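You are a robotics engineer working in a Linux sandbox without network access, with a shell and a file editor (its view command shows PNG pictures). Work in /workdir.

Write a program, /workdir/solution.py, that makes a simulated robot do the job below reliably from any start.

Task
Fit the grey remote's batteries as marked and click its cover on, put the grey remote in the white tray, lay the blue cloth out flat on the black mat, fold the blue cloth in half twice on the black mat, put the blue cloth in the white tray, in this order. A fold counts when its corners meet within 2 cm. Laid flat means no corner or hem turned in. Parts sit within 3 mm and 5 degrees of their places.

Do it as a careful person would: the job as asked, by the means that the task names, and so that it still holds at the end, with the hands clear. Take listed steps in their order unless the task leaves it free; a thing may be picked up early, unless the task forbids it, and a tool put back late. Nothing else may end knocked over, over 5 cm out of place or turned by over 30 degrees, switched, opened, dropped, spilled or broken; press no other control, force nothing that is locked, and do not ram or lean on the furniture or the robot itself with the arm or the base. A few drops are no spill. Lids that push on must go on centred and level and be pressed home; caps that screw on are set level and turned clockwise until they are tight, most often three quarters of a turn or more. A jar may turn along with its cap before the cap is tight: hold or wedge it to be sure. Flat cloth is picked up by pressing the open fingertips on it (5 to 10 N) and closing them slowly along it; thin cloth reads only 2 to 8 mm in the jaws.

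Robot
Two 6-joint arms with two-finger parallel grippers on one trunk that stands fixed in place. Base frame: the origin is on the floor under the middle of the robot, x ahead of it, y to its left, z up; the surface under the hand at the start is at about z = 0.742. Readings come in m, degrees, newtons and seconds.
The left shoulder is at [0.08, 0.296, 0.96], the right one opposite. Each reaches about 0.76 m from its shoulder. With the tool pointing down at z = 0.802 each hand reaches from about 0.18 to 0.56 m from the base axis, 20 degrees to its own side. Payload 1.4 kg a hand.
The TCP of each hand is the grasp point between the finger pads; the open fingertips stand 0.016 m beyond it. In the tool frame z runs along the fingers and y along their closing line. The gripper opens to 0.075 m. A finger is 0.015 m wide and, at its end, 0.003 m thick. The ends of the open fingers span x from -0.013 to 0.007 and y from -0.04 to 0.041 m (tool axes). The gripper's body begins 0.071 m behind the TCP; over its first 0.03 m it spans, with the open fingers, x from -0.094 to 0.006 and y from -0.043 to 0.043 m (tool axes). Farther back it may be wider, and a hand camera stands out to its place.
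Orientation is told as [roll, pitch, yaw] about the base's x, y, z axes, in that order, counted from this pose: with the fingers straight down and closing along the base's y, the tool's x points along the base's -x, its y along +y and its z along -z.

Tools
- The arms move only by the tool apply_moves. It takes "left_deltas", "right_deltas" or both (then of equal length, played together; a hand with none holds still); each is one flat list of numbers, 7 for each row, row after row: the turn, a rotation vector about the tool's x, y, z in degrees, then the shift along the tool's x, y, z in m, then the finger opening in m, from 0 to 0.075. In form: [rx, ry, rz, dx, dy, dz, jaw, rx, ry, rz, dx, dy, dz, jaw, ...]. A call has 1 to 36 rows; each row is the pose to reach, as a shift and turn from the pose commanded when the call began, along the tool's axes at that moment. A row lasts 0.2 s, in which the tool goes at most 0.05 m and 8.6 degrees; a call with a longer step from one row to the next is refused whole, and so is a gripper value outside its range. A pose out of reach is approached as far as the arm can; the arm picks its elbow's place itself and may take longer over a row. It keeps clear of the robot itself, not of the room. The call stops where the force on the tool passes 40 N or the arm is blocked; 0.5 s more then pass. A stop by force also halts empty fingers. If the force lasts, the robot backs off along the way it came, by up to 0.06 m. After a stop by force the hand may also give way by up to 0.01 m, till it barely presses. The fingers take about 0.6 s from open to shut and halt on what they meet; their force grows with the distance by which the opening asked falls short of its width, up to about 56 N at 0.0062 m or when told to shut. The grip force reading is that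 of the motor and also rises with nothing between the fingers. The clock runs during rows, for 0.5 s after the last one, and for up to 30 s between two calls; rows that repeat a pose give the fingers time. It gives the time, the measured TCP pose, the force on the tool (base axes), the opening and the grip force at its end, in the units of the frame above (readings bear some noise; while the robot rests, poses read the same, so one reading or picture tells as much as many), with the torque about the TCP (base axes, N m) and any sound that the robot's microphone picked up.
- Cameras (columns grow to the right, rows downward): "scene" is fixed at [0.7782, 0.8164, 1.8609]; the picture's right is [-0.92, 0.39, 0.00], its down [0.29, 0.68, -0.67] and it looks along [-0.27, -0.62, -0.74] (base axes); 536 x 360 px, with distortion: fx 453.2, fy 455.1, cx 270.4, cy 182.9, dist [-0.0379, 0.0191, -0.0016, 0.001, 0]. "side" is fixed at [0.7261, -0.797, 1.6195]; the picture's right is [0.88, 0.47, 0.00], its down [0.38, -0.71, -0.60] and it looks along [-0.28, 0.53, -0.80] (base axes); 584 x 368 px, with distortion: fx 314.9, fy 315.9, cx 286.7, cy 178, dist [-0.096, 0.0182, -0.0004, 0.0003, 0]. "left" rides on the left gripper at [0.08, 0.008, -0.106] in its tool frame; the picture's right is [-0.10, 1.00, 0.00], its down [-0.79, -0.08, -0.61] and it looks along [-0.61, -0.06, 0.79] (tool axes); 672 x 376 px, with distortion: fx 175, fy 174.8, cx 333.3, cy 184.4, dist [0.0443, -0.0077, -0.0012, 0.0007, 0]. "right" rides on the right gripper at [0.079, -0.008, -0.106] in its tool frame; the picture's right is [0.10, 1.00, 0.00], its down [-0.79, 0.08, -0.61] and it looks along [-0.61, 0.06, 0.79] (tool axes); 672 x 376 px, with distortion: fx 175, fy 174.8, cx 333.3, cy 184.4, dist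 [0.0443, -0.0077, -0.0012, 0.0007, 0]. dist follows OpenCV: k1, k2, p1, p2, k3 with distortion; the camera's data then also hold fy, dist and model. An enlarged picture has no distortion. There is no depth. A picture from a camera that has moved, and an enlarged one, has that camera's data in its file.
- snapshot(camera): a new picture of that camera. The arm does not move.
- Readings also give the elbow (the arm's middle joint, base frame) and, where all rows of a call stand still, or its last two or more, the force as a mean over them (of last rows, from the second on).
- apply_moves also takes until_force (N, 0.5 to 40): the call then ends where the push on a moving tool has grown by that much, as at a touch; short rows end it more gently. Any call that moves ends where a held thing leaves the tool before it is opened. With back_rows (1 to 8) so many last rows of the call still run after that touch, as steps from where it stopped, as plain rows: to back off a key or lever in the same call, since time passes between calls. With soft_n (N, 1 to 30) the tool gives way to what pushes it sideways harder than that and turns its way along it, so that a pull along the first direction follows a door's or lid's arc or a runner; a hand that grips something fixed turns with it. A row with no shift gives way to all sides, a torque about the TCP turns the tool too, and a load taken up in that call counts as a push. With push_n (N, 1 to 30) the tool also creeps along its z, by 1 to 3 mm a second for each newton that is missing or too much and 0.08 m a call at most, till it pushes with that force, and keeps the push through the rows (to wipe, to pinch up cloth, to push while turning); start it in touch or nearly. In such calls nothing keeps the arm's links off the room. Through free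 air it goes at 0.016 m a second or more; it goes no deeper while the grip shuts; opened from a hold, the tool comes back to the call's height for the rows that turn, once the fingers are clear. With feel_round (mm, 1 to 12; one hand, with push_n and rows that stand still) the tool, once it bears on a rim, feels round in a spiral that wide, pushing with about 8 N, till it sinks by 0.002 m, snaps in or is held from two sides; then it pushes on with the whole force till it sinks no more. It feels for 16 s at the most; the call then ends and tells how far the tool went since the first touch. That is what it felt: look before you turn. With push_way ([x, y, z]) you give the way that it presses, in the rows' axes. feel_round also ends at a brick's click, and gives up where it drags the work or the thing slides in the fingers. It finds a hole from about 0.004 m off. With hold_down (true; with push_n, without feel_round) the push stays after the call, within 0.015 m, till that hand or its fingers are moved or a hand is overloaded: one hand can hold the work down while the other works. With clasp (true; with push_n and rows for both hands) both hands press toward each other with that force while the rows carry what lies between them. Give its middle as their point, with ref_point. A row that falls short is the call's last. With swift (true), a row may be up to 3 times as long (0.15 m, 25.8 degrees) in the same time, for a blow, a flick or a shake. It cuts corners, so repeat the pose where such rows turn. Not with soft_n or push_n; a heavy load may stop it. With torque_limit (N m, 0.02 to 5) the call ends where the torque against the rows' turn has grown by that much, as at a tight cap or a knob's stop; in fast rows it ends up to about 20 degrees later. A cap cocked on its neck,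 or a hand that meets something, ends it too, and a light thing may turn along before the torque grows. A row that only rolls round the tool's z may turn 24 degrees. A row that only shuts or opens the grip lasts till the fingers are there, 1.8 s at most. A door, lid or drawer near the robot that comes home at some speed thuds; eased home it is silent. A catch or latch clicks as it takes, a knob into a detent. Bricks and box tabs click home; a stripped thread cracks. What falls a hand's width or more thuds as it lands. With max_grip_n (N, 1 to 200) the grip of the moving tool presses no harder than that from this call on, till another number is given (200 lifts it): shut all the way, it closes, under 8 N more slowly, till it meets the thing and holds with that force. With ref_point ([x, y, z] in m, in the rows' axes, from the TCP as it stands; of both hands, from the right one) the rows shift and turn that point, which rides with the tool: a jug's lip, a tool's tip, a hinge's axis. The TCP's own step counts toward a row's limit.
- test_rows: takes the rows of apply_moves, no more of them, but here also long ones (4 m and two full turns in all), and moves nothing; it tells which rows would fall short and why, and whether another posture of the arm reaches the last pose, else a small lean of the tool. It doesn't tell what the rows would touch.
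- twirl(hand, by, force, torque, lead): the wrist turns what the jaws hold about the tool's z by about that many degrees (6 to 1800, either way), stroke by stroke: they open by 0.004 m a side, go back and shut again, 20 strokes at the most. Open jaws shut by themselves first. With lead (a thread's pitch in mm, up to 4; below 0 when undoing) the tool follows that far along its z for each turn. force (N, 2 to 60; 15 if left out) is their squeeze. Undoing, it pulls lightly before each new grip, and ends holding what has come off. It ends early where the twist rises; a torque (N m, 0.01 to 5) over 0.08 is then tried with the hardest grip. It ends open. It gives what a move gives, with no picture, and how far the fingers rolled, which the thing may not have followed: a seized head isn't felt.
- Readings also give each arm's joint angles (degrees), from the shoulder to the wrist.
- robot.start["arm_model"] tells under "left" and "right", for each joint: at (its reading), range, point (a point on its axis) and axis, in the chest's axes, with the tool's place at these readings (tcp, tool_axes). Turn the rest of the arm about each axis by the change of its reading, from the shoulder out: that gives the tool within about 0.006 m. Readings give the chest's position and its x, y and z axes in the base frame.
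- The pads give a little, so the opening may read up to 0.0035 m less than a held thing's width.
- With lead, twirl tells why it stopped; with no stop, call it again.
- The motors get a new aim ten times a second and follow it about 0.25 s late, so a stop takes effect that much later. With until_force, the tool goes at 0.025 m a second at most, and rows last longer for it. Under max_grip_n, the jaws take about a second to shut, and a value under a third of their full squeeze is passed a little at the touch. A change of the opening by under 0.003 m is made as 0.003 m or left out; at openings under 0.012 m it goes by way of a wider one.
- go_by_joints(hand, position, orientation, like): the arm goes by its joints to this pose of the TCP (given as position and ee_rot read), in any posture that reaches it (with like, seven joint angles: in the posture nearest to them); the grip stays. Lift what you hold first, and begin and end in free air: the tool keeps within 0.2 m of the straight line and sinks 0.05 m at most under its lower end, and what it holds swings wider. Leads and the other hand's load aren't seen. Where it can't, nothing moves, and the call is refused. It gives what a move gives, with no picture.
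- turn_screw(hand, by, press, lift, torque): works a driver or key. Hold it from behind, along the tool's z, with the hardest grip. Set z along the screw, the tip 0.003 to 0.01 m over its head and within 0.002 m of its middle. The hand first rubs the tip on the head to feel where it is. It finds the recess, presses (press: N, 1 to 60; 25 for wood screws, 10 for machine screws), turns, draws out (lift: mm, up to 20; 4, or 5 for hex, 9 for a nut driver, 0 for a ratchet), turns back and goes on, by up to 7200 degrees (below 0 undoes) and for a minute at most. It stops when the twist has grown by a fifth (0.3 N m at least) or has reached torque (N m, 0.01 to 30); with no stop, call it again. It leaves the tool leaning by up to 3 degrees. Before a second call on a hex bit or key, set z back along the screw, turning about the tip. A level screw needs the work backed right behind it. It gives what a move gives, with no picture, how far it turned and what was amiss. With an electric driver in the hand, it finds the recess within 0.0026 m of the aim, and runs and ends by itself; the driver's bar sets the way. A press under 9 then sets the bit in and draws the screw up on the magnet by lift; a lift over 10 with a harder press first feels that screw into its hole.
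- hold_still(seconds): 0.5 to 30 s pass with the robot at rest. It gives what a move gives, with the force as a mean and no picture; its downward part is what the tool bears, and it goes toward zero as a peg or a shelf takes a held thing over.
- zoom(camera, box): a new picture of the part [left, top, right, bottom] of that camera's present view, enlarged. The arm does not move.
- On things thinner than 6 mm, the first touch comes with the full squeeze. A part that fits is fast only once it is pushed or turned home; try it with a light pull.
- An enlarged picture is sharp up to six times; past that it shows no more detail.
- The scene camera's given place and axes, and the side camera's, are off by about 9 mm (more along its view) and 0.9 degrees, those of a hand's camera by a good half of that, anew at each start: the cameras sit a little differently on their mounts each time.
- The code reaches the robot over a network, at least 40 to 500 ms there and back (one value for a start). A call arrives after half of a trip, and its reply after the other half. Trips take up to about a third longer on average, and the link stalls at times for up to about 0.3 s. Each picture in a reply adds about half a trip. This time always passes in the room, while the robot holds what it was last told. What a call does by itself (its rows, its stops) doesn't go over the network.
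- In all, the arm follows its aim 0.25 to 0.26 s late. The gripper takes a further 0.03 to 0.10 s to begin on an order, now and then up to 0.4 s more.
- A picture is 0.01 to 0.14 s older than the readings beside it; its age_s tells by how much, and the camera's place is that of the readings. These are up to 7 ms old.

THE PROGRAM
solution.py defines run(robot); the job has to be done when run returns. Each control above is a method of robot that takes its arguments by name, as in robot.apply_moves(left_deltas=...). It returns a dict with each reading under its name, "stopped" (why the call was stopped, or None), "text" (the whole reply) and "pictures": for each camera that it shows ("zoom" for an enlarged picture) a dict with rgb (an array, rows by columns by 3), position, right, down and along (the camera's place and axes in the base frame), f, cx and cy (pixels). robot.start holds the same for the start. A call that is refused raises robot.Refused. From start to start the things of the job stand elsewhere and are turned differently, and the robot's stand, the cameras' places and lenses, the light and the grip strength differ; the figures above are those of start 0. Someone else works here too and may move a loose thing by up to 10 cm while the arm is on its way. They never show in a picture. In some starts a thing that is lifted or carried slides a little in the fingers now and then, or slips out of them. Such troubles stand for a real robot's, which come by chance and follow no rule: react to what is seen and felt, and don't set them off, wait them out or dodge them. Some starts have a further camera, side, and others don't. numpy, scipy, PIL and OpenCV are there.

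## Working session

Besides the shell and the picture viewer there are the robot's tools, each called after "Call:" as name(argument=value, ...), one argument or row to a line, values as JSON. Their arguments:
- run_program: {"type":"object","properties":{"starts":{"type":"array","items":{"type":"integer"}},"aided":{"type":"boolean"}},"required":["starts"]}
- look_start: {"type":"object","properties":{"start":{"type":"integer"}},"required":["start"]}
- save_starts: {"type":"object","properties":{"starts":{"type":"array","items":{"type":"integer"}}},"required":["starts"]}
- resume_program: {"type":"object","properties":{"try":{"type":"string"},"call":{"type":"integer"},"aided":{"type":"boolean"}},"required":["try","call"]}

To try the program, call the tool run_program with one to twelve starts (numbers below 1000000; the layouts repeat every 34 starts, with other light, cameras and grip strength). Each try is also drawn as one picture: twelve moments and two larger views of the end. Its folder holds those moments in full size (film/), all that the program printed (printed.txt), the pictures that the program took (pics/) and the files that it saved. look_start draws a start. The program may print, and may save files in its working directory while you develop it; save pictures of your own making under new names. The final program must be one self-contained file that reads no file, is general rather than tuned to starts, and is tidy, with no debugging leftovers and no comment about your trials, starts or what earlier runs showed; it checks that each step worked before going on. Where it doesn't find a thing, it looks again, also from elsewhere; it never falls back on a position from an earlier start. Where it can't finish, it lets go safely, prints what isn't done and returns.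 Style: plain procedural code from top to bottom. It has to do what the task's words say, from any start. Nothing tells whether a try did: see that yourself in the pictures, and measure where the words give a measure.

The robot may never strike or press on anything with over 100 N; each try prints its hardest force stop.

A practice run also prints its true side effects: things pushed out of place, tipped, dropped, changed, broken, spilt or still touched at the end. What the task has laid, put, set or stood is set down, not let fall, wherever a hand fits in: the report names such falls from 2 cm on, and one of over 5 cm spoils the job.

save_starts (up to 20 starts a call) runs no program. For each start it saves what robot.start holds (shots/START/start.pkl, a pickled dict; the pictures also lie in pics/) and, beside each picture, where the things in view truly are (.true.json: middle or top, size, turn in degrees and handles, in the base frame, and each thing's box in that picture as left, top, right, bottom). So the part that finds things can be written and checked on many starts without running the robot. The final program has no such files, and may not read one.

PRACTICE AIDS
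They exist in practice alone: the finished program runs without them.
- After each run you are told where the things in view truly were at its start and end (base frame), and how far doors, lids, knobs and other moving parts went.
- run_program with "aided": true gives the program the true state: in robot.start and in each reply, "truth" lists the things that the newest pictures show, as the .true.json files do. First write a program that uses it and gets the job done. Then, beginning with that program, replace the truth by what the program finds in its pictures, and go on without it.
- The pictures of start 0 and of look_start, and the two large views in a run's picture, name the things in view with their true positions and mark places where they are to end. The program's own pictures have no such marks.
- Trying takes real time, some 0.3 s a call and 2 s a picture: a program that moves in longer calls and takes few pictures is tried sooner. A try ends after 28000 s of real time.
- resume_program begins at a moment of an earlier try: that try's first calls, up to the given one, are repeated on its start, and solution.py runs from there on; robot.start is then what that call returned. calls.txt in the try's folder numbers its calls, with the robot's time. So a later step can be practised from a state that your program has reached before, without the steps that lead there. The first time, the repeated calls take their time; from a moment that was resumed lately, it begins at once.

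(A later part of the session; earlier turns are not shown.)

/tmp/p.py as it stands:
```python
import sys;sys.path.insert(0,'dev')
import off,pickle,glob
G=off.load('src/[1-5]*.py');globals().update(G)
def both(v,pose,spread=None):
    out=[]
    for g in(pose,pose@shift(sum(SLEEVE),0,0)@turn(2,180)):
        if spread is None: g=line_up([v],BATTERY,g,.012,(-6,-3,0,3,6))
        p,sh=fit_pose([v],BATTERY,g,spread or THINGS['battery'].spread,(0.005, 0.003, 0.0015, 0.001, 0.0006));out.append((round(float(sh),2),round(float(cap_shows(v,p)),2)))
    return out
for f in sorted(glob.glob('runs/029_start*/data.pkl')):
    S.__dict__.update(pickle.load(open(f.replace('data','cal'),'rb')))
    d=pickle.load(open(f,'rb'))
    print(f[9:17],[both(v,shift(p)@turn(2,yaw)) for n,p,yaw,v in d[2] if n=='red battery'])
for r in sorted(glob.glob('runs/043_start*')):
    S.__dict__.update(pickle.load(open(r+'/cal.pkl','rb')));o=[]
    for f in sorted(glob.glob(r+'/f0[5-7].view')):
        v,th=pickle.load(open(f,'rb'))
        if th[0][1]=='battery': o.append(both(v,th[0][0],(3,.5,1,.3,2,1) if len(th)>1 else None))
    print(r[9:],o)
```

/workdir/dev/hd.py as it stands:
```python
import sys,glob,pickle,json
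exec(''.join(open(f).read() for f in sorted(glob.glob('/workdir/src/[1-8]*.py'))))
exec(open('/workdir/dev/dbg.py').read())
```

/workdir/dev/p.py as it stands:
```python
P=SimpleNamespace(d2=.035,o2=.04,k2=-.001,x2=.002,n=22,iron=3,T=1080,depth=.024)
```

```bash
cd /workdir && cat dev/t35.py && wc -l solution.py src/*.py && sed -n 2440,2560p solution.py
```

```text
exec(open('/workdir/dev/hd.py').read());exec(open('/workdir/dev/p.py').read())
import inspect
S.errors={h:ERROR_MEAN.copy() for h in HANDS};S.wary=0;S.unsure=set();S.reading={'t':0}
LOG=[]
def DBG(*a):
    if 'sweep' in a[0]: LOG.append(a[1])
tc=scene=lambda *a:None
W_={}
def play(commands,jaws=None,**o):
    n=max(len(r) for r in commands.values());who=[f.function+str(f.lineno) for f in inspect.stack() if f.function in('fold_again','lay_down','fold_once')][:1]
    for k in range(0,n):
        for h,r in commands.items(): S.command[h]=r[min(k,len(r)-1)];S.link[h]=S.command[h].copy()
        ps={h:true_pose(h,S.link[h]) for h in HANDS}
        a=apart(*(np.vstack(balls(h,S.link[h])) for h in HANDS));c=min(clearance(h,ps[h]) for h in commands)
        if a<W_.get('a',(9,))[0]: W_['a']=(round(a,3),who)
        if c<W_.get('c',(9,))[0]: W_['c']=(round(c,3),who)
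    for h in commands: S.link[h]=S.goal[h].copy()
    return True
gap=lambda h:.003
left_behind=lambda *a:False
align_flap=lambda *a:None
def put(h,p): S.goal[h]=joints_for(h,p);S.link[h]=S.goal[h].copy();S.command[h]=S.goal[h].copy()
S.goal,S.link,S.command={},{},{}
for mx,my in((.386,-.08),(.436,.02),(.536,-.18),(.536,-.03),(.486,-.19),(.386,-.18)):
    S.mat=shift(mx,my,MAT_Z);W_.clear();LOG.clear()
    hems=np.array([max(mx-.183,.335)-.006,np.clip(-.05,my-.03,my+.038),MAT_Z]);L,R=hems+.158*Y,hems-.158*Y
    square_up=lambda c:(L,R,np.array([X,Y]),R+[.003,.003,0],R)
    def take(h,c,s,l):
        put(h,by_tips(tool(L+[.025,-.031,.012],0)));S.holds=[h];return .036
    put('left',tool([0.27,0.42,1.0],10,10))
    try: fold_again(None)
    except Failed as e: print('FAIL',e)
    print(mx,my,LOG,W_);W_.clear()
    for tw in(1,-1):
      for span in (.27,.14):
        S.holds=list(HANDS);S.station=station(work_middle(),.335,0,span)
        for h,p in hold_poses(S.station,HANDS).items(): put(h,p)
        try: lay_down(span,tw)
        except Failed as e: print('FAIL lay',tw,span,e)
    print('    lay',W_)
  2760 solution.py
   249 src/10_arm.py
   252 src/20_motion.py
   313 src/30_camera.py
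   236 src/40_parts.py
   622 src/50_remote.py
   181 src/60_see.py
   329 src/70_hold.py
   206 src/75_spread.py
   188 src/80_cloth.py
    59 src/90_run.py
  5395 total
    park("left")
    ways = np.array([ahead, -across])
    tip, other = dress("right", corners[1], ways, (-0.003, -0.003), (0.01, 0.01))
    middle = tip - other / 2 @ ways
    return left, tip - np.maximum(other, 0) @ ways, ways, middle, middle - inset / 2 @ ways


def left_behind(point, half):
    """Whether a layer still lies about a point from which the right hand has lifted the cloth."""
    steps = np.linspace(-half, half, 11)
    grid = point + box_corners(steps, steps, [0])
    views = [look_closely(name, square(point, 0.05)) for name in (*S.fixed, "right")]; mark(views[-1], [point])
    maps = blue_maps(views, grid); DBG('  behind', np.round((maps > BLUE).mean(1), 2), np.round(np.isfinite(maps).mean(1), 2)); tc('lifted')
    return (~(maps < BLUE).any(0) & (maps > BLUE).any(0)).mean() > 0.3


def fold_again(cloth):
    """Scoop up both layers by the near left corner and turn the left half over like a page."""
    left, right, ways, middle, target = square_up(cloth)
    inward, across = ways[0], -ways[1]
    scoop = scoop_at(SimpleNamespace(tip=left, inward=unit(inward + across)), heading(inward), P.d2, P.o2, 2)
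    hem = take("right", cloth, scoop, 0.025); tc('taken')
    start, facing = fingertips("right"), heading(-across)

    def spot(ahead, back):
        return target + ahead * inward - back * across

    def sweep_far_end(jaw):
        poses = (slanted("left", spot(*at), height, 42) for *at, height in
                 ((0.06, 0.16, 0.1), (0.06, 0.16, 0.04), *np.linspace((0.075, 0.12, 0.018), (0.15, 0, 0.018), 9)))
        poses = list(takewhile(lambda pose: reachable("left", pose, 1.5, 0.008) and arms_apart({"left": pose, "right": aim("right")}) > 0.01, poses)); DBG('  sweep', len(poses))
        if len(poses) < 3:
            raise Failed("the left hand cannot get at the flap")
        travel("left", poses[0], jaw)
        go("left", *poses[1:], step=0.015); tc('swept'); scene(spot(.07, .07), .12)

    anchor, end = spot(0.055, 0.12), spot((start - scoop.tip) @ inward + P.x2, hem + P.k2); DBG('  hem', round(hem, 3), 'left', np.round(scoop.tip * 1000), 'right', np.round(target * 1000), 'end', np.round(end * 1000))
    S.station = station(start, 0.012, facing)
    arc = [station(start + (end - start) * (1 - np.cos(np.radians(angle))) / 2, 0.014 + 0.1 * np.sin(np.radians(angle)), facing, 0,
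                   np.interp(angle, (0, 80, 130, 180), (0, 80, 80, 52))) for angle in np.linspace(0, 180, 15)]
    lead(*arc[1:6], step=0.02, pause=1)
    if left_behind(scoop.tip + 0.025 * scoop.behind, 0.015):
        lead(*arc[4::-1], step=0.02)
        let_go(-1, 0.04, 0.013); tc('back')
        raise Failed("a layer stayed behind")
    lead(*arc[6:], step=0.02, pause=1); tc('placed'); scene(spot(.07, .07), .12)

    # The flap's far end lags behind, so the left hand sweeps it over: part of the way while the right one holds
    # the corner, and all the way while that one pins it down. In between it holds the flap for the right one to let go.
    sweep_far_end(0.04)
    pin("left", spot(0.055, 0.1), anchor); tc('pinned')
    let_go(1, hem + 0.008, 0.013); tc('off')
    out = unit(spot(0.03, 0) - anchor)
    stroke("right", *(hold_poses(station(point, -0.002, facing, 0, 35), ["right"])["right"]
                      for point in (anchor + 0.062 * out, spot(0.03, 0) + 0.02 * out))); tc('stroked')
    unpin("left", 0.05)
    travel("left", slanted("left", spot(0.06, 0.24), 0.14, 30))
    pin("right", spot(0.02, 0.04)); tc('pinned2')
    sweep_far_end(0.03)
    rise("left", MAT_Z + 0.06)
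    travel("left", slanted("left", spot(0.1, 0.2), 0.14, 30))
    park("left")
    unpin("right", 0.05); tc('swept2')
    align_flap(right, ways, middle)


def align_flap(corner, ways, middle):
    """Slide the turned-over layers till their tips lie about the point `middle`; the lower layers end at `corner`."""
    for slides_left in (3, 2, 1, 0):
        tip, inset = see_top("right", corner, ways, 0.042)
        overhang = ways @ (tip - corner) - inset < -0.004
        miss = ways @ (tip - middle) - np.where(overhang, np.maximum(inset, 0) / 2, 0); DBG('  miss', np.round(inset * 1000), overhang, np.round(miss * 1000))
        if np.linalg.norm(miss) < 0.007 or not slides_left:
            break
        slide_tip("right", tip, ways, -miss)
    stroke("right", *[stroking("right", tip + 0.012 * ways.sum(0), ways.sum(0), 0.012)] * 2); tc('patted')
    rise("right", MAT_Z + 0.09)


def astride(points, tip, inward, depth):
    """The point at a depth behind a corner's tip about which the open fingers come down on either side of the cloth."""
    across = np.cross(Z, inward)
    lane = (points[np.abs((points - tip) @ inward - depth) < 0.008] - tip) @ across
    if not len(lane):
        raise Failed("the cloth is not where it was")
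    DBG('  lane', round(np.ptp(lane) * 1000))
    return tip + depth * inward + (lane.min() + lane.max()) / 2 * across


def stow_cloth(cloth):
    """Pinch the folded cloth's four corners all at once, hang it up by them and lay it into the tray beside the remote."""
    def held(point, height, lean=0):
        return leaning("right", at_height(point, MAT_Z + height), diagonal, lean * way(diagonal))

    scene(cloth.middle, .12); park("left")
    (_, corner), inward = near_corners(cloth)
    diagonal = heading(corner.inward)
    tip, points = look_at_corner("right", held(corner.tip + 0.024 * corner.inward, 0), corner.tip, corner.inward, 0.02, 0.07, OPEN)
    pose = pinch_pose("right", astride(points, tip, corner.inward, P.depth), diagonal)
    if pose is None or nip("right", pose, OPEN) is None:
        raise Failed("the folded cloth could not be pinched")
    S.holds = ["right"]
    start = fingertips("right"); tc('taken')
    depth = (start - tip) @ corner.inward; DBG('  depth', round(depth * 1000))
    check_holds(go("right", held(start + 0.02 * corner.inward, 0.05), held(start + 0.045 * corner.inward, 0.09), step=0.015, pause=1))
    if left_behind(tip + 0.018 * corner.inward, 0.008):
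        check_holds(go("right", held(start + 0.02 * corner.inward, 0.05), held(start, 0.012), step=0.012, pause=1))
        raise Failed("a layer stayed behind")
    check_holds(go("right", held(cloth.middle, 0.24), step=0.02)); scene(at_height(cloth.middle, .87))
    length = CLOTH / np.sqrt(2) - depth
    for _ in range(3):
        tray = S.place["tray"]
        diagonal = 45 + wrap(yaw_of(tray), 180)
        end = carry(tray, [-0.023 * np.sign(carry(inv(tray), place(S.place["remote"]))[0]), 0, 0]) - (length - depth) / 2 * way(diagonal) + 0.006 * Y
        check_holds(follow({"right": swing("right", held(end + length * way(diagonal), 0.24))}, pause=2))
        if not tray_has_moved():
            break
    check_holds(go("right", held(end + length * way(diagonal), length + 0.01), held(end + 0.04 * way(diagonal), 0.075, 15),
                   held(end, 0.014), step=0.012, pause=1)); tc('placed')
    S.holds = []
    grip("right", 0.03, pause=2)
```

```bash
cd /workdir && cat src/80_cloth.py
```

```text
# ---------------------------------------------------------------- folding and stowing the cloth

def near_corners(cloth):
    """The cloth's near left and near right corner, and the way across the edge between them, into the cloth."""
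    left, right = four_corners(cloth)[1][:2]
    inward = np.cross(Z, unit(right - left))
    return [SimpleNamespace(tip=tip, inward=unit(inward + unit(other - tip))) for tip, other in ((left, right), (right, left))], inward


def pinch_midline(hand, near, far, facing):
    """Pinch up a ridge at the middle of a side hem. What the hem lacks in length lies in wrinkles at the end that was laid last."""
    ahead, inward = way(facing), way(facing - 90 * SIDE[hand])
    travel(hand, leaning(hand, at_height((near + far) / 2, MAT_Z + 0.075), heading(inward)), OPEN, pause=2)
    view = look(hand)
    near, far = edge_near(view, near + 0.03 * inward, ahead), edge_near(view, far + 0.03 * inward, -ahead)
    lacking = max(CLOTH - np.linalg.norm(far - near), 0)
    middle = edge_near(view, (near + far) / 2 - 0.03 * inward - (0.0055 + 0.4 * lacking * S.laid_toward) * ahead, inward); mark(view, [near, far, middle]); DBG('  lacking', round(lacking * 1000), S.laid_toward)
    pose = pinch_pose(hand, middle + 0.013 * inward, heading(inward))
    if pose is None or all(nip(hand, pose, opening) is None for opening in (0.045, 0.048, 0.058)):
        raise Failed("the cloth could not be pinched")
    S.holds.append(hand)


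def fold_once(cloth):
    """Lift the cloth by its midline, so that it hangs doubled, and lay it down with the hems trailing toward the robot."""
    corners = flaws(cloth)[0]
    facing = heading(corners[0] + corners[3] - corners[1] - corners[2]) - 90
    pinch_midline("left", corners[0], corners[3], facing)
    pinch_midline("right", corners[1], corners[2], facing); tc('taken')
    left, right = (fingertips(hand) for hand in HANDS)
    span = np.linalg.norm(left - right)
    S.station = station((left + right) / 2, 0.012, heading(left - right) - 90, span)
    hems = np.array([max(S.mat[0, 3] - 0.183, 0.335), np.clip(-0.05, S.mat[1, 3] - 0.03, S.mat[1, 3] + 0.038), 0])
    lead(S.station + [0, 0, 0.16, 0, 0, 0], station(hems - 0.045 * X, 0.17, 0, span), step=0.018, pause=2); tc('hung')
    lead(*(station(hems + along * X, height, 0, span) for along, height in
           ((-0.045, 0.148), (-0.015, 0.118), (0.03, 0.11), (0.08, 0.08), (0.12, 0.03), (0.135, 0.01))), step=0.014, pause=1); tc('placed')
    let_go(-1); tc('off')


def square_up(cloth):
    """Bring the corners of the once folded cloth together, the lower left one sticking out a little so that a finger gets hold of it.

    Returns both corners, the ways of the hems from the right one, the middle between the layers' tips there,
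    and the place where the left corner is to come to lie."""
    corners = flaws(cloth)[0]
    across = unit(corners[1] - corners[0])
    ahead = np.cross(Z, across)
    ways = np.array([ahead, across])
    park("right")
    tip, inset = dress("left", corners[0], ways, (-0.003, 0.0045), (0.009, 0.012))
    left = tip - np.maximum(inset, 0) @ ways
    park("left")
    ways = np.array([ahead, -across])
    tip, other = dress("right", corners[1], ways, (-0.003, -0.003), (0.01, 0.01))
    middle = tip - other / 2 @ ways
    return left, tip - np.maximum(other, 0) @ ways, ways, middle, middle - inset / 2 @ ways


def left_behind(point, half):
    """Whether a layer still lies about a point from which the right hand has lifted the cloth."""
    steps = np.linspace(-half, half, 11)
    grid = point + box_corners(steps, steps, [0])
    views = [look_closely(name, square(point, 0.05)) for name in (*S.fixed, "right")]; mark(views[-1], [point])
    maps = blue_maps(views, grid); DBG('  behind', np.round((maps > BLUE).mean(1), 2), np.round(np.isfinite(maps).mean(1), 2)); tc('lifted')
    return (~(maps < BLUE).any(0) & (maps > BLUE).any(0)).mean() > 0.3


def fold_again(cloth):
    """Scoop up both layers by the near left corner and turn the left half over like a page."""
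    left, right, ways, middle, target = square_up(cloth)
    inward, across = ways[0], -ways[1]
    scoop = scoop_at(SimpleNamespace(tip=left, inward=unit(inward + across)), heading(inward), P.d2, P.o2, 2)
    hem = take("right", cloth, scoop, 0.025); tc('taken')
    start, facing = fingertips("right"), heading(-across)

    def spot(ahead, back):
        return target + ahead * inward - back * across

    def sweep_far_end(jaw):
        poses = (slanted("left", spot(*at), height, 42) for *at, height in
                 ((0.06, 0.16, 0.1), (0.06, 0.16, 0.04), *np.linspace((0.075, 0.12, 0.018), (0.15, 0, 0.018), 9)))
        poses = list(takewhile(lambda pose: reachable("left", pose, 1.5, 0.008) and arms_apart({"left": pose, "right": aim("right")}) > 0.01, poses)); DBG('  sweep', len(poses))
        if len(poses) < 3:
            raise Failed("the left hand cannot get at the flap")
        travel("left", poses[0], jaw)
        go("left", *poses[1:], step=0.015); tc('swept'); scene(spot(.07, .07), .12)

    anchor, end = spot(0.055, 0.12), spot((start - scoop.tip) @ inward + P.x2, hem + P.k2); DBG('  hem', round(hem, 3), 'left', np.round(scoop.tip * 1000), 'right', np.round(target * 1000), 'end', np.round(end * 1000))
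    S.station = station(start, 0.012, facing)
    arc = [station(start + (end - start) * (1 - np.cos(np.radians(angle))) / 2, 0.014 + 0.1 * np.sin(np.radians(angle)), facing, 0,
                   np.interp(angle, (0, 80, 130, 180), (0, 80, 80, 52))) for angle in np.linspace(0, 180, 15)]
    lead(*arc[1:6], step=0.02, pause=1)
    if left_behind(scoop.tip + 0.025 * scoop.behind, 0.015):
        lead(*arc[4::-1], step=0.02)
        let_go(-1, 0.04, 0.013); tc('back')
        raise Failed("a layer stayed behind")
    lead(*arc[6:], step=0.02, pause=1); tc('placed'); scene(spot(.07, .07), .12)

    # The flap's far end lags behind, so the left hand sweeps it over: part of the way while the right one holds
    # the corner, and all the way while that one pins it down. In between it holds the flap for the right one to let go.
    sweep_far_end(0.04)
    pin("left", spot(0.055, 0.1), anchor); tc('pinned')
    let_go(1, hem + 0.008, 0.013); tc('off')
    out = unit(spot(0.03, 0) - anchor)
    stroke("right", *(hold_poses(station(point, -0.002, facing, 0, 35), ["right"])["right"]
                      for point in (anchor + 0.062 * out, spot(0.03, 0) + 0.02 * out))); tc('stroked')
    unpin("left", 0.05)
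    travel("left", slanted("left", spot(0.06, 0.24), 0.14, 30))
    pin("right", spot(0.02, 0.04)); tc('pinned2')
    sweep_far_end(0.03)
    rise("left", MAT_Z + 0.06)
    travel("left", slanted("left", spot(0.1, 0.2), 0.14, 30))
    park("left")
    unpin("right", 0.05); tc('swept2')
    align_flap(right, ways, middle)


def align_flap(corner, ways, middle):
    """Slide the turned-over layers till their tips lie about the point `middle`; the lower layers end at `corner`."""
    for slides_left in (3, 2, 1, 0):
        tip, inset = see_top("right", corner, ways, 0.042)
        overhang = ways @ (tip - corner) - inset < -0.004
        miss = ways @ (tip - middle) - np.where(overhang, np.maximum(inset, 0) / 2, 0); DBG('  miss', np.round(inset * 1000), overhang, np.round(miss * 1000))
        if np.linalg.norm(miss) < 0.007 or not slides_left:
            break
        slide_tip("right", tip, ways, -miss)
    stroke("right", *[stroking("right", tip + 0.012 * ways.sum(0), ways.sum(0), 0.012)] * 2); tc('patted')
    rise("right", MAT_Z + 0.09)


def astride(points, tip, inward, depth):
    """The point at a depth behind a corner's tip about which the open fingers come down on either side of the cloth."""
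    across = np.cross(Z, inward)
    lane = (points[np.abs((points - tip) @ inward - depth) < 0.008] - tip) @ across
    if not len(lane):
        raise Failed("the cloth is not where it was")
    DBG('  lane', round(np.ptp(lane) * 1000))
    return tip + depth * inward + (lane.min() + lane.max()) / 2 * across


def stow_cloth(cloth):
    """Pinch the folded cloth's four corners all at once, hang it up by them and lay it into the tray beside the remote."""
    def held(point, height, lean=0):
        return leaning("right", at_height(point, MAT_Z + height), diagonal, lean * way(diagonal))

    scene(cloth.middle, .12); park("left")
    (_, corner), inward = near_corners(cloth)
    diagonal = heading(corner.inward)
    tip, points = look_at_corner("right", held(corner.tip + 0.024 * corner.inward, 0), corner.tip, corner.inward, 0.02, 0.07, OPEN)
    pose = pinch_pose("right", astride(points, tip, corner.inward, P.depth), diagonal)
    if pose is None or nip("right", pose, OPEN) is None:
        raise Failed("the folded cloth could not be pinched")
    S.holds = ["right"]
    start = fingertips("right"); tc('taken')
    depth = (start - tip) @ corner.inward; DBG('  depth', round(depth * 1000))
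    check_holds(go("right", held(start + 0.02 * corner.inward, 0.05), held(start + 0.045 * corner.inward, 0.09), step=0.015, pause=1))
    if left_behind(tip + 0.018 * corner.inward, 0.008):
        check_holds(go("right", held(start + 0.02 * corner.inward, 0.05), held(start, 0.012), step=0.012, pause=1))
        raise Failed("a layer stayed behind")
    check_holds(go("right", held(cloth.middle, 0.24), step=0.02)); scene(at_height(cloth.middle, .87))
    length = CLOTH / np.sqrt(2) - depth
    for _ in range(3):
        tray = S.place["tray"]
        diagonal = 45 + wrap(yaw_of(tray), 180)
        end = carry(tray, [-0.023 * np.sign(carry(inv(tray), place(S.place["remote"]))[0]), 0, 0]) - (length - depth) / 2 * way(diagonal) + 0.006 * Y
        check_holds(follow({"right": swing("right", held(end + length * way(diagonal), 0.24))}, pause=2))
        if not tray_has_moved():
            break
    check_holds(go("right", held(end + length * way(diagonal), length + 0.01), held(end + 0.04 * way(diagonal), 0.075, 15),
                   held(end, 0.014), step=0.012, pause=1)); tc('placed')
    S.holds = []
    grip("right", 0.03, pause=2)
    glide_or_fail("right", held(end, 0.06), step=0.012); tc('off')
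    try:
        splay("right", held(end + 0.026 * way(diagonal), -0.001)); tc('splayed')
        scene(end + .03 * way(diagonal), .08)
        rise("right", MAT_Z + 0.07)
        tip = look_at_corner("right", held(end, 0), end - depth * way(diagonal), way(diagonal), 0.05, 0.07, 0.015)[0]
        iron("right", tip + 0.068 * way(diagonal), -way(diagonal)); tc('ironed')
    except Failed as trouble:
        print(f"{trouble}; the cloth stays as it lies"); DBG('MISHAP', trouble)
        unpin("right")
    overlook_tray(S.place["tray"]); scene(end + .08 * way(diagonal), .14)
    cloth = footprint(look_over(-1)); DBG('  in tray', cloth and np.round(np.abs(carry(inv(S.place["tray"]), cloth.rim)[:, :2]).max(0) * 1000), cloth and round(cloth.area, 2))
    if cloth is None or (np.abs(carry(inv(S.place["tray"]), cloth.rim)[:, :2]) > np.add(THINGS["tray"].half, 0.004)).any():
        raise Failed("the cloth does not lie in the tray")
```

```bash
cd /workdir && cat src/70_hold.py; sed -n 2488,2495p solution.py | cut -c1-150
```

```text
# ---------------------------------------------------------------- handling the cloth

OUTSIDE = 0.009  # to scoop up a hem, one fingertip comes down this far outside it and the other on the cloth
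LAYER = 0.001  # the height that each further layer adds under a fingertip
LENGTH = 0.285  # the cloth hangs this far down from two hands that hold its hem


def tips_of(pose):
    return carry(pose, [0, 0, TIP])


def swung(pose, tilt):
    """A pose turned about its fingertips, so that they point along `tilt` by as many degrees more as it is long."""
    return shift(tips_of(pose)) @ twist(np.cross(tilt, Z)) @ shift(-tips_of(pose)) @ pose


def reaching(hand, pose, margin=2):
    """A pose swung outward as far as the arm's reach demands."""
    out = unit(at_height(tips_of(pose) - SHOULDER[hand], 0))
    enough = next((lean for lean in range(0, 121, 8) if room(hand, swung(pose, lean * out)) > margin), 0)
    options = (swung(pose, lean * out) for lean in range(max(enough - 7, 0), enough + 1))
    return next((option for option in options if room(hand, option) > margin), pose)


def leaning(hand, point, yaw, tilt=np.zeros(3)):
    """The pose with the fingertips at a point, as near to this yaw and tilt as the arm can."""
    azimuth = heading(point - SHOULDER[hand])
    return reaching(hand, swung(by_tips(tool(point, azimuth + np.clip(wrap(yaw - azimuth), -100, 100))), tilt), 5)


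def arms_apart(poses):
    return apart(*(np.vstack(balls(hand, joints_for(hand, pose))) for hand, pose in poses.items()))


def pinch_pose(hand, point, yaw):
    """The most upright pose of this yaw with both fingertips on the table about a point; None if there is none."""
    if abs(wrap(yaw - heading(point - SHOULDER[hand]))) < 110:
        for lean in sorted(range(-20, 55, 5), key=abs):
            pose = by_tips(tool(at_height(point, MAT_Z) + 0.007 * abs(np.sin(np.radians(lean))) * (Z + way(yaw)), yaw, lean))
            if reachable(hand, pose, 5):
                return pose
    return None


def scoop_at(corner, yaw, depth=0.031, opening=0.04, layers=1):
    """A way to take a corner: the fingers close along `inward`, on a line that passes `depth` behind its tip."""
    inward = way(yaw + 90) * np.copysign(1, way(yaw + 90) @ corner.inward)
    return SimpleNamespace(tip=corner.tip, behind=corner.inward, yaw=yaw, inward=inward, depth=depth, opening=opening, layers=layers)


def scoop_pose(hand, points, scoop):
    through = scoop.tip + scoop.depth * scoop.behind
    ahead, aside = (points - through) @ scoop.inward, (points - through) @ way(scoop.yaw)
    hem = ahead[(np.abs(aside) < 0.009) & (ahead > -scoop.depth - 0.015)].min(initial=0)
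    return pinch_pose(hand, through + (hem - OUTSIDE + scoop.opening / 2) * scoop.inward, scoop.yaw)


def check_holds(done):
    if min(gap(hand) for hand in S.holds) < 0.0008:
        raise Failed("the cloth slipped out of the fingers")
    if not done:
        raise Failed("an arm was stopped while it led the cloth")


def nip(hand, pose, opening, inward=np.zeros(3), layers=1):
    """Press the open fingertips on the table, close them slowly along it and lift what they have caught a little.

    The finger on the side `inward` pins the layers where it is, and the hand rolls so that the other one stays down
    on the table and takes them all along. Returns where the fingertips met, or None if they are empty."""
    def closed_to(jaw, up=0.0):
        roll = np.degrees(np.arctan(LAYER * (layers - 1) / max(jaw + 0.003, 0.025)))
        return reaching(hand, shift(inward * (opening - jaw) / 2 + up * Z) @ swung(pose, roll * inward))

    glide(hand, closed_to(opening, 0.06), opening)
    go(hand, closed_to(opening, 0.012), step=0.012, pause=1)
    settle(hand, closed_to(opening, 0.012), 0.002, 2, 0.004)
    if np.linalg.norm((tips_of(now(hand)) - tips_of(pose))[:2]) > 0.012:
        raise Failed(f"the {hand} hand cannot get at the cloth")
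    go(hand, closed_to(opening, -0.003), step=0.005, pause=1); peek(hand)
    press(hand, 8)
    push = bearing(hand, S.link[hand], 4.5 * inward - 8 * Z) - joints_for(hand, closed_to(opening)); drifts = []; origin = place(now(hand)) - place(closed_to(opening))
    for jaw in (*np.arange(opening - 0.006, 0.011, -0.006), 0.006, 0):
        play({hand: [joints_for(hand, closed_to(jaw)) + push]}, {hand: jaw}, max_grip_n=200); drifts.append(round((place(now(hand)) - origin - place(closed_to(gap(hand)))) @ inward * 1000))
    grip(hand, 0, max_grip_n=45); off = (place(now(hand)) - place(closed_to(0))) * 1000
    met = tips_of(now(hand))
    press(hand, 0)
    go(hand, closed_to(0, 0.012), step=0.006)
    resync(hand); peek(hand); DBG('  nip', hand, opening, 'gap', gap(hand), 'in %.0f up %.0f' % (off @ inward, off[2]), drifts)
    return met if gap(hand) > 0.0008 else None


def above(hand, pose, subject, height=0.075):
    """A pose above a pinch from which the camera also sees the point `subject`."""
    backward = unit(at_height(pose[:3, 0], 0))
    return reaching(hand, shift(height * Z + max((subject - tips_of(pose)) @ backward - 0.012, 0) * backward) @ pose)


def look_at_corner(hand, pose, tip, inward, leeway, reach=0.05, jaw=None):
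    """Look closely at a corner from above a pose. Returns its tip and the cloth's points about it."""
    rise(hand, MAT_Z + 0.07)
    travel(hand, above(hand, pose, tip), jaw, pause=2)
    points = blue_near(hand, tip, reach)
    found = tip_of(points[np.linalg.norm(points - tip, axis=1) < 0.05], tip, inward); PEEK[0] and mark(LAST[0], [tip, found])
    if np.linalg.norm(found - tip) > leeway:
        raise Failed("the cloth has moved")
    return found, points


def take(hand, cloth, scoop, leeway=0.035):
    """Scoop up a corner, after a close look at where it lies by now. Returns how wide a hem the fingers hold."""
    points = cloth.points
    for _ in range(3):
        pose = scoop_pose(hand, points, scoop)
        if pose is None:
            break
        scoop.tip, points = look_at_corner(hand, pose, scoop.tip, scoop.behind, leeway, 0.04 + scoop.depth, scoop.opening)
        pose = scoop_pose(hand, points, scoop)
        met = None if pose is None else nip(hand, pose, scoop.opening, scoop.inward, scoop.layers)
        if met is not None:
            S.holds.append(hand)
            return (met - tips_of(pose)) @ scoop.inward + scoop.opening / 2 - OUTSIDE
        scoop.opening, scoop.depth, leeway = min(scoop.opening + 0.01, OPEN), scoop.depth + 0.004, 0.04
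    raise Failed("the cloth could not be pinched")


def station(point, height, facing, span=0.0, roll=0.0):
    """Where the cloth is held up: across the way `facing`, with the hands `span` apart and their tips swung that way by `roll`."""
    return np.r_[at_height(point, MAT_Z + height), facing, span, roll]


def hold_poses(row, hands):
    """The poses of the holding hands at a station. Two hands lean away from each other when they are close."""
    middle, facing, span, roll = row[:3], *row[3:]
    poses = {}
    for hand in hands:
        across = SIDE[hand] * way(facing + 90) * (len(hands) - 1)
        yaw = facing + 90 * SIDE[hand] * (1 if len(hands) == 1 else -1)
        for less in np.arange(roll, -1, -4):
            poses[hand] = leaning(hand, middle + across * span / 2, yaw, less * way(facing) - across * np.interp(span, (0.12, 0.27), (42, 0)))
            if reachable(hand, poses[hand], clear=0.019):
                break
    return poses


def start_leading(height, least_x=0.0):
    """Bring the holding hands into their carrying attitudes, at a height above where they stand."""
    tips = np.array([fingertips(hand) for hand in HANDS if hand in S.holds])
    facing = heading(tips[0] - tips[-1]) - 90 if len(tips) > 1 else heading(aim(S.holds[0])[:3, 1]) - 90 - 90 * SIDE[S.holds[0]]
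    S.station = station(np.maximum(tips.mean(0), [least_x, -1, 0]), height, wrap(facing), 0.95 * np.linalg.norm(tips[0] - tips[-1]))
    done = follow(together({hand: swing(hand, pose, step=0.02) for hand, pose in hold_poses(S.station, S.holds).items()}))
    check_holds(done)


def lead(*stations, step=0.025, pause=0):
    """Lead the held cloth through stations."""
    paths, start = {hand: [] for hand in S.holds}, S.station
    for goal in stations:
        goal = np.r_[goal[:3], start[3] + wrap(goal[3] - start[3]), goal[4:]]
        count = int(np.linalg.norm((goal - start) * [1, 1, 1, 0.004, 1, 0.002]) / step) + 1
        for row in np.linspace(start, goal, count + 1)[1:]:
            for hand, pose in hold_poses(row, S.holds).items():
                paths[hand] += track(hand, [pose])
        start = goal
    S.station = start
    check_holds(follow(paths, pause=pause))


def measured_span():
    return np.linalg.norm(tips_of(now("left")) - tips_of(now("right")))


def stretch():
    """Draw the hands apart till the cloth holds them back, and return the span at which it is just taut."""
    for span in np.arange(S.station[4] + 0.015, 0.43, 0.018):
        lead(np.r_[S.station[:4], span, 0], pause=1)
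        if measured_span() < span - 0.012:
            break
    DBG('   span', round(measured_span(), 3))
    return measured_span() - 0.004


def let_go(backward=1, hem=0.016, height=0.021):
    """Open the fingers a little and draw them off, away from the cloth, so that the hem unrolls."""
    back = -backward * way(S.station[3])
    ways = [hold_poses(station(S.station[:3] + far * back, high, *S.station[3:5], part * S.station[5]), S.holds)
            for far, high, part in ((hem / 2, (height + 0.009) / 2, 0.9), (hem, height, 0.7), (hem + 0.005, 0.07, 0.5))]
    hands, S.holds = S.holds, []
    play({hand: [S.command[hand]] * 2 for hand in hands}, {hand: max(gap(hand) + 0.012, 0.016) for hand in hands})
    follow(together({hand: swing(hand, *(poses[hand] for poses in ways), step=0.012) for hand in hands}))


def give_up_holds():
    """After a mishap: lower what is still held onto the mat, let go and lift the hands clear."""
    S.holds = [hand for hand in S.holds if gap(hand) > 0.0008]
    try:
        height = max([fingertips(hand)[2] - MAT_Z for hand in S.holds], default=0)
        if height > 0.04:
            for hand in set(HANDS) - set(S.holds):
                rise(hand, 0.9)
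                park(hand)
            start_leading(height)
            lead(station(work_middle(), height, *S.station[3:5]), station(work_middle(), 0.03, *S.station[3:5]))
    except Failed as trouble:
        print(trouble)
    S.holds = []
    play({hand: [S.command[hand]] * 2 for hand in HANDS}, {hand: 0.04 for hand in HANDS})
    for hand in sorted(HANDS, key=lambda hand: -fingertips(hand)[2]):
        rise(hand, 0.8)


def splay(hand, pose):
    """Flatten the ridge that a pinch has left: press on either side of it and open the fingers."""
    glide_or_fail(hand, *(reaching(hand, shift(0, 0, up) @ pose) for up in (0.05, 0.015)), jaw=0.03, step=0.012, pause=1)
    glide_or_fail(hand, pose, step=0.005, pause=1)
    press(hand, 7)
    play({hand: [S.command[hand]] * 10}, {hand: np.linspace(0.03, OPEN, 10)})
    unpin(hand)


def slanted(hand, point, height, lean=45):
    """A pose in which the hand leans back toward its shoulder, out of the other one's way."""
    out = heading(point - SHOULDER[hand])
    return leaning(hand, at_height(point, MAT_Z + height), out, lean * way(out))


def glide_or_fail(hand, *poses, **options):
    if not go(hand, *poses, **options):
        raise Failed(f"the {hand} hand was stopped on the cloth")


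def pin(hand, *points):
    """Hold the cloth down with the closed fingertips, after drawing it from the first point to the last."""
    rise(hand, MAT_Z + 0.06)
    glide(hand, slanted(hand, points[0], 0.06), 0)
    glide_or_fail(hand, *(slanted(hand, point, 0.001) for point in points), step=0.007, pause=1)
    if not press(hand, 10):
        press(hand, 7)


def unpin(hand, height=0.08):
    press(hand, 0)
    rise(hand, MAT_Z + height)


def stroking(hand, point, along, depth=0.003):
    """The pose in which the closed fingertips bear lightly on a point, broadside to the way `along`."""
    azimuth = heading(point - SHOULDER[hand])
    return leaning(hand, at_height(point, MAT_Z - depth), azimuth + wrap(heading(along) + 90 - azimuth, 180))


def touch_down(hand, pose):
    glide(hand, reaching(hand, shift(0, 0, 0.045) @ pose), 0)
    glide_or_fail(hand, reaching(hand, shift(0, 0, 0.017) @ pose), step=0.012)
    glide_or_fail(hand, pose, step=0.005, pause=1)


def stroke(hand, start, end):
    """Draw the closed fingertips over the cloth, from one pose on the mat to another."""
    touch_down(hand, start)
    glide_or_fail(hand, end, step=0.007)
    glide_or_fail(hand, reaching(hand, shift(0, 0, 0.012) @ end), step=0.003)
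    rise(hand, MAT_Z + 0.05)


def slide_top(hand, point, by):
    """Take the uppermost layer along under the closed fingertips."""
    touch_down(hand, stroking(hand, point, by, 0.007))
    goal = tips_of(now(hand)) + by
    for _ in range(5):
        rest_of_way = at_height(goal - tips_of(now(hand)), 0)
        if rest_of_way @ unit(by) < 0.0015:
            break
        glide_or_fail(hand, reaching(hand, shift(rest_of_way + 0.003 * unit(by)) @ aim(hand)), step=0.003, pause=1)
    DBG('  slid', hand, np.round(by[:2] * 1000), 'rest', np.round((goal - tips_of(now(hand)))[:2] * 1000))
    unpin(hand, 0.05); tc('slid')


def see_top(hand, corner, ways, reach):
    """Look at a corner whose hems run the two `ways`, the first away from the robot.

    Returns the uppermost layer's tip, and how far the layers below stick out beyond it against each way."""
    rise(hand, MAT_Z + 0.05)
    glide(hand, leaning(hand, at_height(corner + 0.055 * ways[0], MAT_Z + 0.05), heading(ways[0])), OPEN, pause=2)
    view = look_closely(hand, square(corner + 0.015 * ways.sum(0), 0.048))
    sides = ways, ways[::-1]
    corner = sum(edge_near(view, corner + 0.03 * along, inward) - 0.03 * along for inward, along in sides) - corner
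    tip = top_tip(view, corner, ways, reach); keep_top(view, corner, ways, tip)
    if tip is None:
        return corner, np.zeros(2)
    return tip, np.array([(tip - edge_near(view, corner + ((tip - corner) @ along + 0.007) * along, inward, 0.004)) @ inward for inward, along in sides])


def slide_tip(hand, tip, ways, by):
    """Shift the uppermost tip of a corner by so much along its two hems."""
    slide_top(hand, tip + np.where(by > 0, 0.04, 0.024) @ ways, np.clip(by, -0.025, 0.025) @ ways)


def dress(hand, corner, ways, least, most):
    """Slide the upper layer of a corner till the lower one shows, and sticks out by between `least` and `most` against each way.

    Returns the upper tip, and how far the lower one sticks out."""
    for slides_left in (4, 3, 2, 1, 0):
        tip, inset = see_top(hand, corner, ways, 0.055)
        corner, shows = tip - np.maximum(inset, 0) @ ways, inset > 0.0035; seen = inset
        inset = np.where(shows, inset, -0.001 if shows.any() else -0.005); DBG('  miss', hand, np.round(seen * 1000), np.round(inset * 1000))
        if ((least < inset) & (inset < most)).all() or not slides_left:
            break
        slide_tip(hand, tip, ways, np.add(least, most) / 2 - inset)
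    rise(hand, MAT_Z + 0.09)
    if not shows.any() or np.linalg.norm(inset) > 0.017:
        raise Failed("the corners of the first fold do not meet")
    return tip, inset


def iron(hand, point, out):
    """Hold the cloth down at a point with one fingertip, and stroke it along `out` with the other."""
    def opened_to(jaw, up=0.0):
        return reaching(hand, shift(out * jaw / 2 + up * Z) @ swung(pose, P.iron * out))

    pose = leaning(hand, at_height(point, MAT_Z), heading(point - SHOULDER[hand]) + wrap(heading(out) + 90 - heading(point - SHOULDER[hand]), 180))
    glide(hand, opened_to(0.015, 0.06), 0.015)
    glide_or_fail(hand, opened_to(0.015, 0.015), step=0.012, pause=1)
    glide_or_fail(hand, opened_to(0.015), step=0.005, pause=1)
    press(hand, 8)
    push = S.command[hand] - joints_for(hand, opened_to(0.015))
    jaws = np.linspace(0.015, OPEN, 13)
    play({hand: [joints_for(hand, opened_to(jaw)) + push for jaw in jaws]}, {hand: jaws})
    unpin(hand)

    # the corner, and all the way while that one pins it down. In between it holds the flap for the right one to let go.
    sweep_far_end(0.04)
    pin("left", spot(0.055, 0.1), anchor); tc('pinned')
    let_go(1, hem + 0.008, 0.013); tc('off')
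    out = unit(spot(0.03, 0) - anchor)
    stroke("right", *(hold_poses(station(point, -0.002, facing, 0, 35), ["right"])["right"]
                      for point in (anchor + 0.062 * out, spot(0.03, 0) + 0.02 * out))); tc('stroked')
    unpin("left", 0.05)
```

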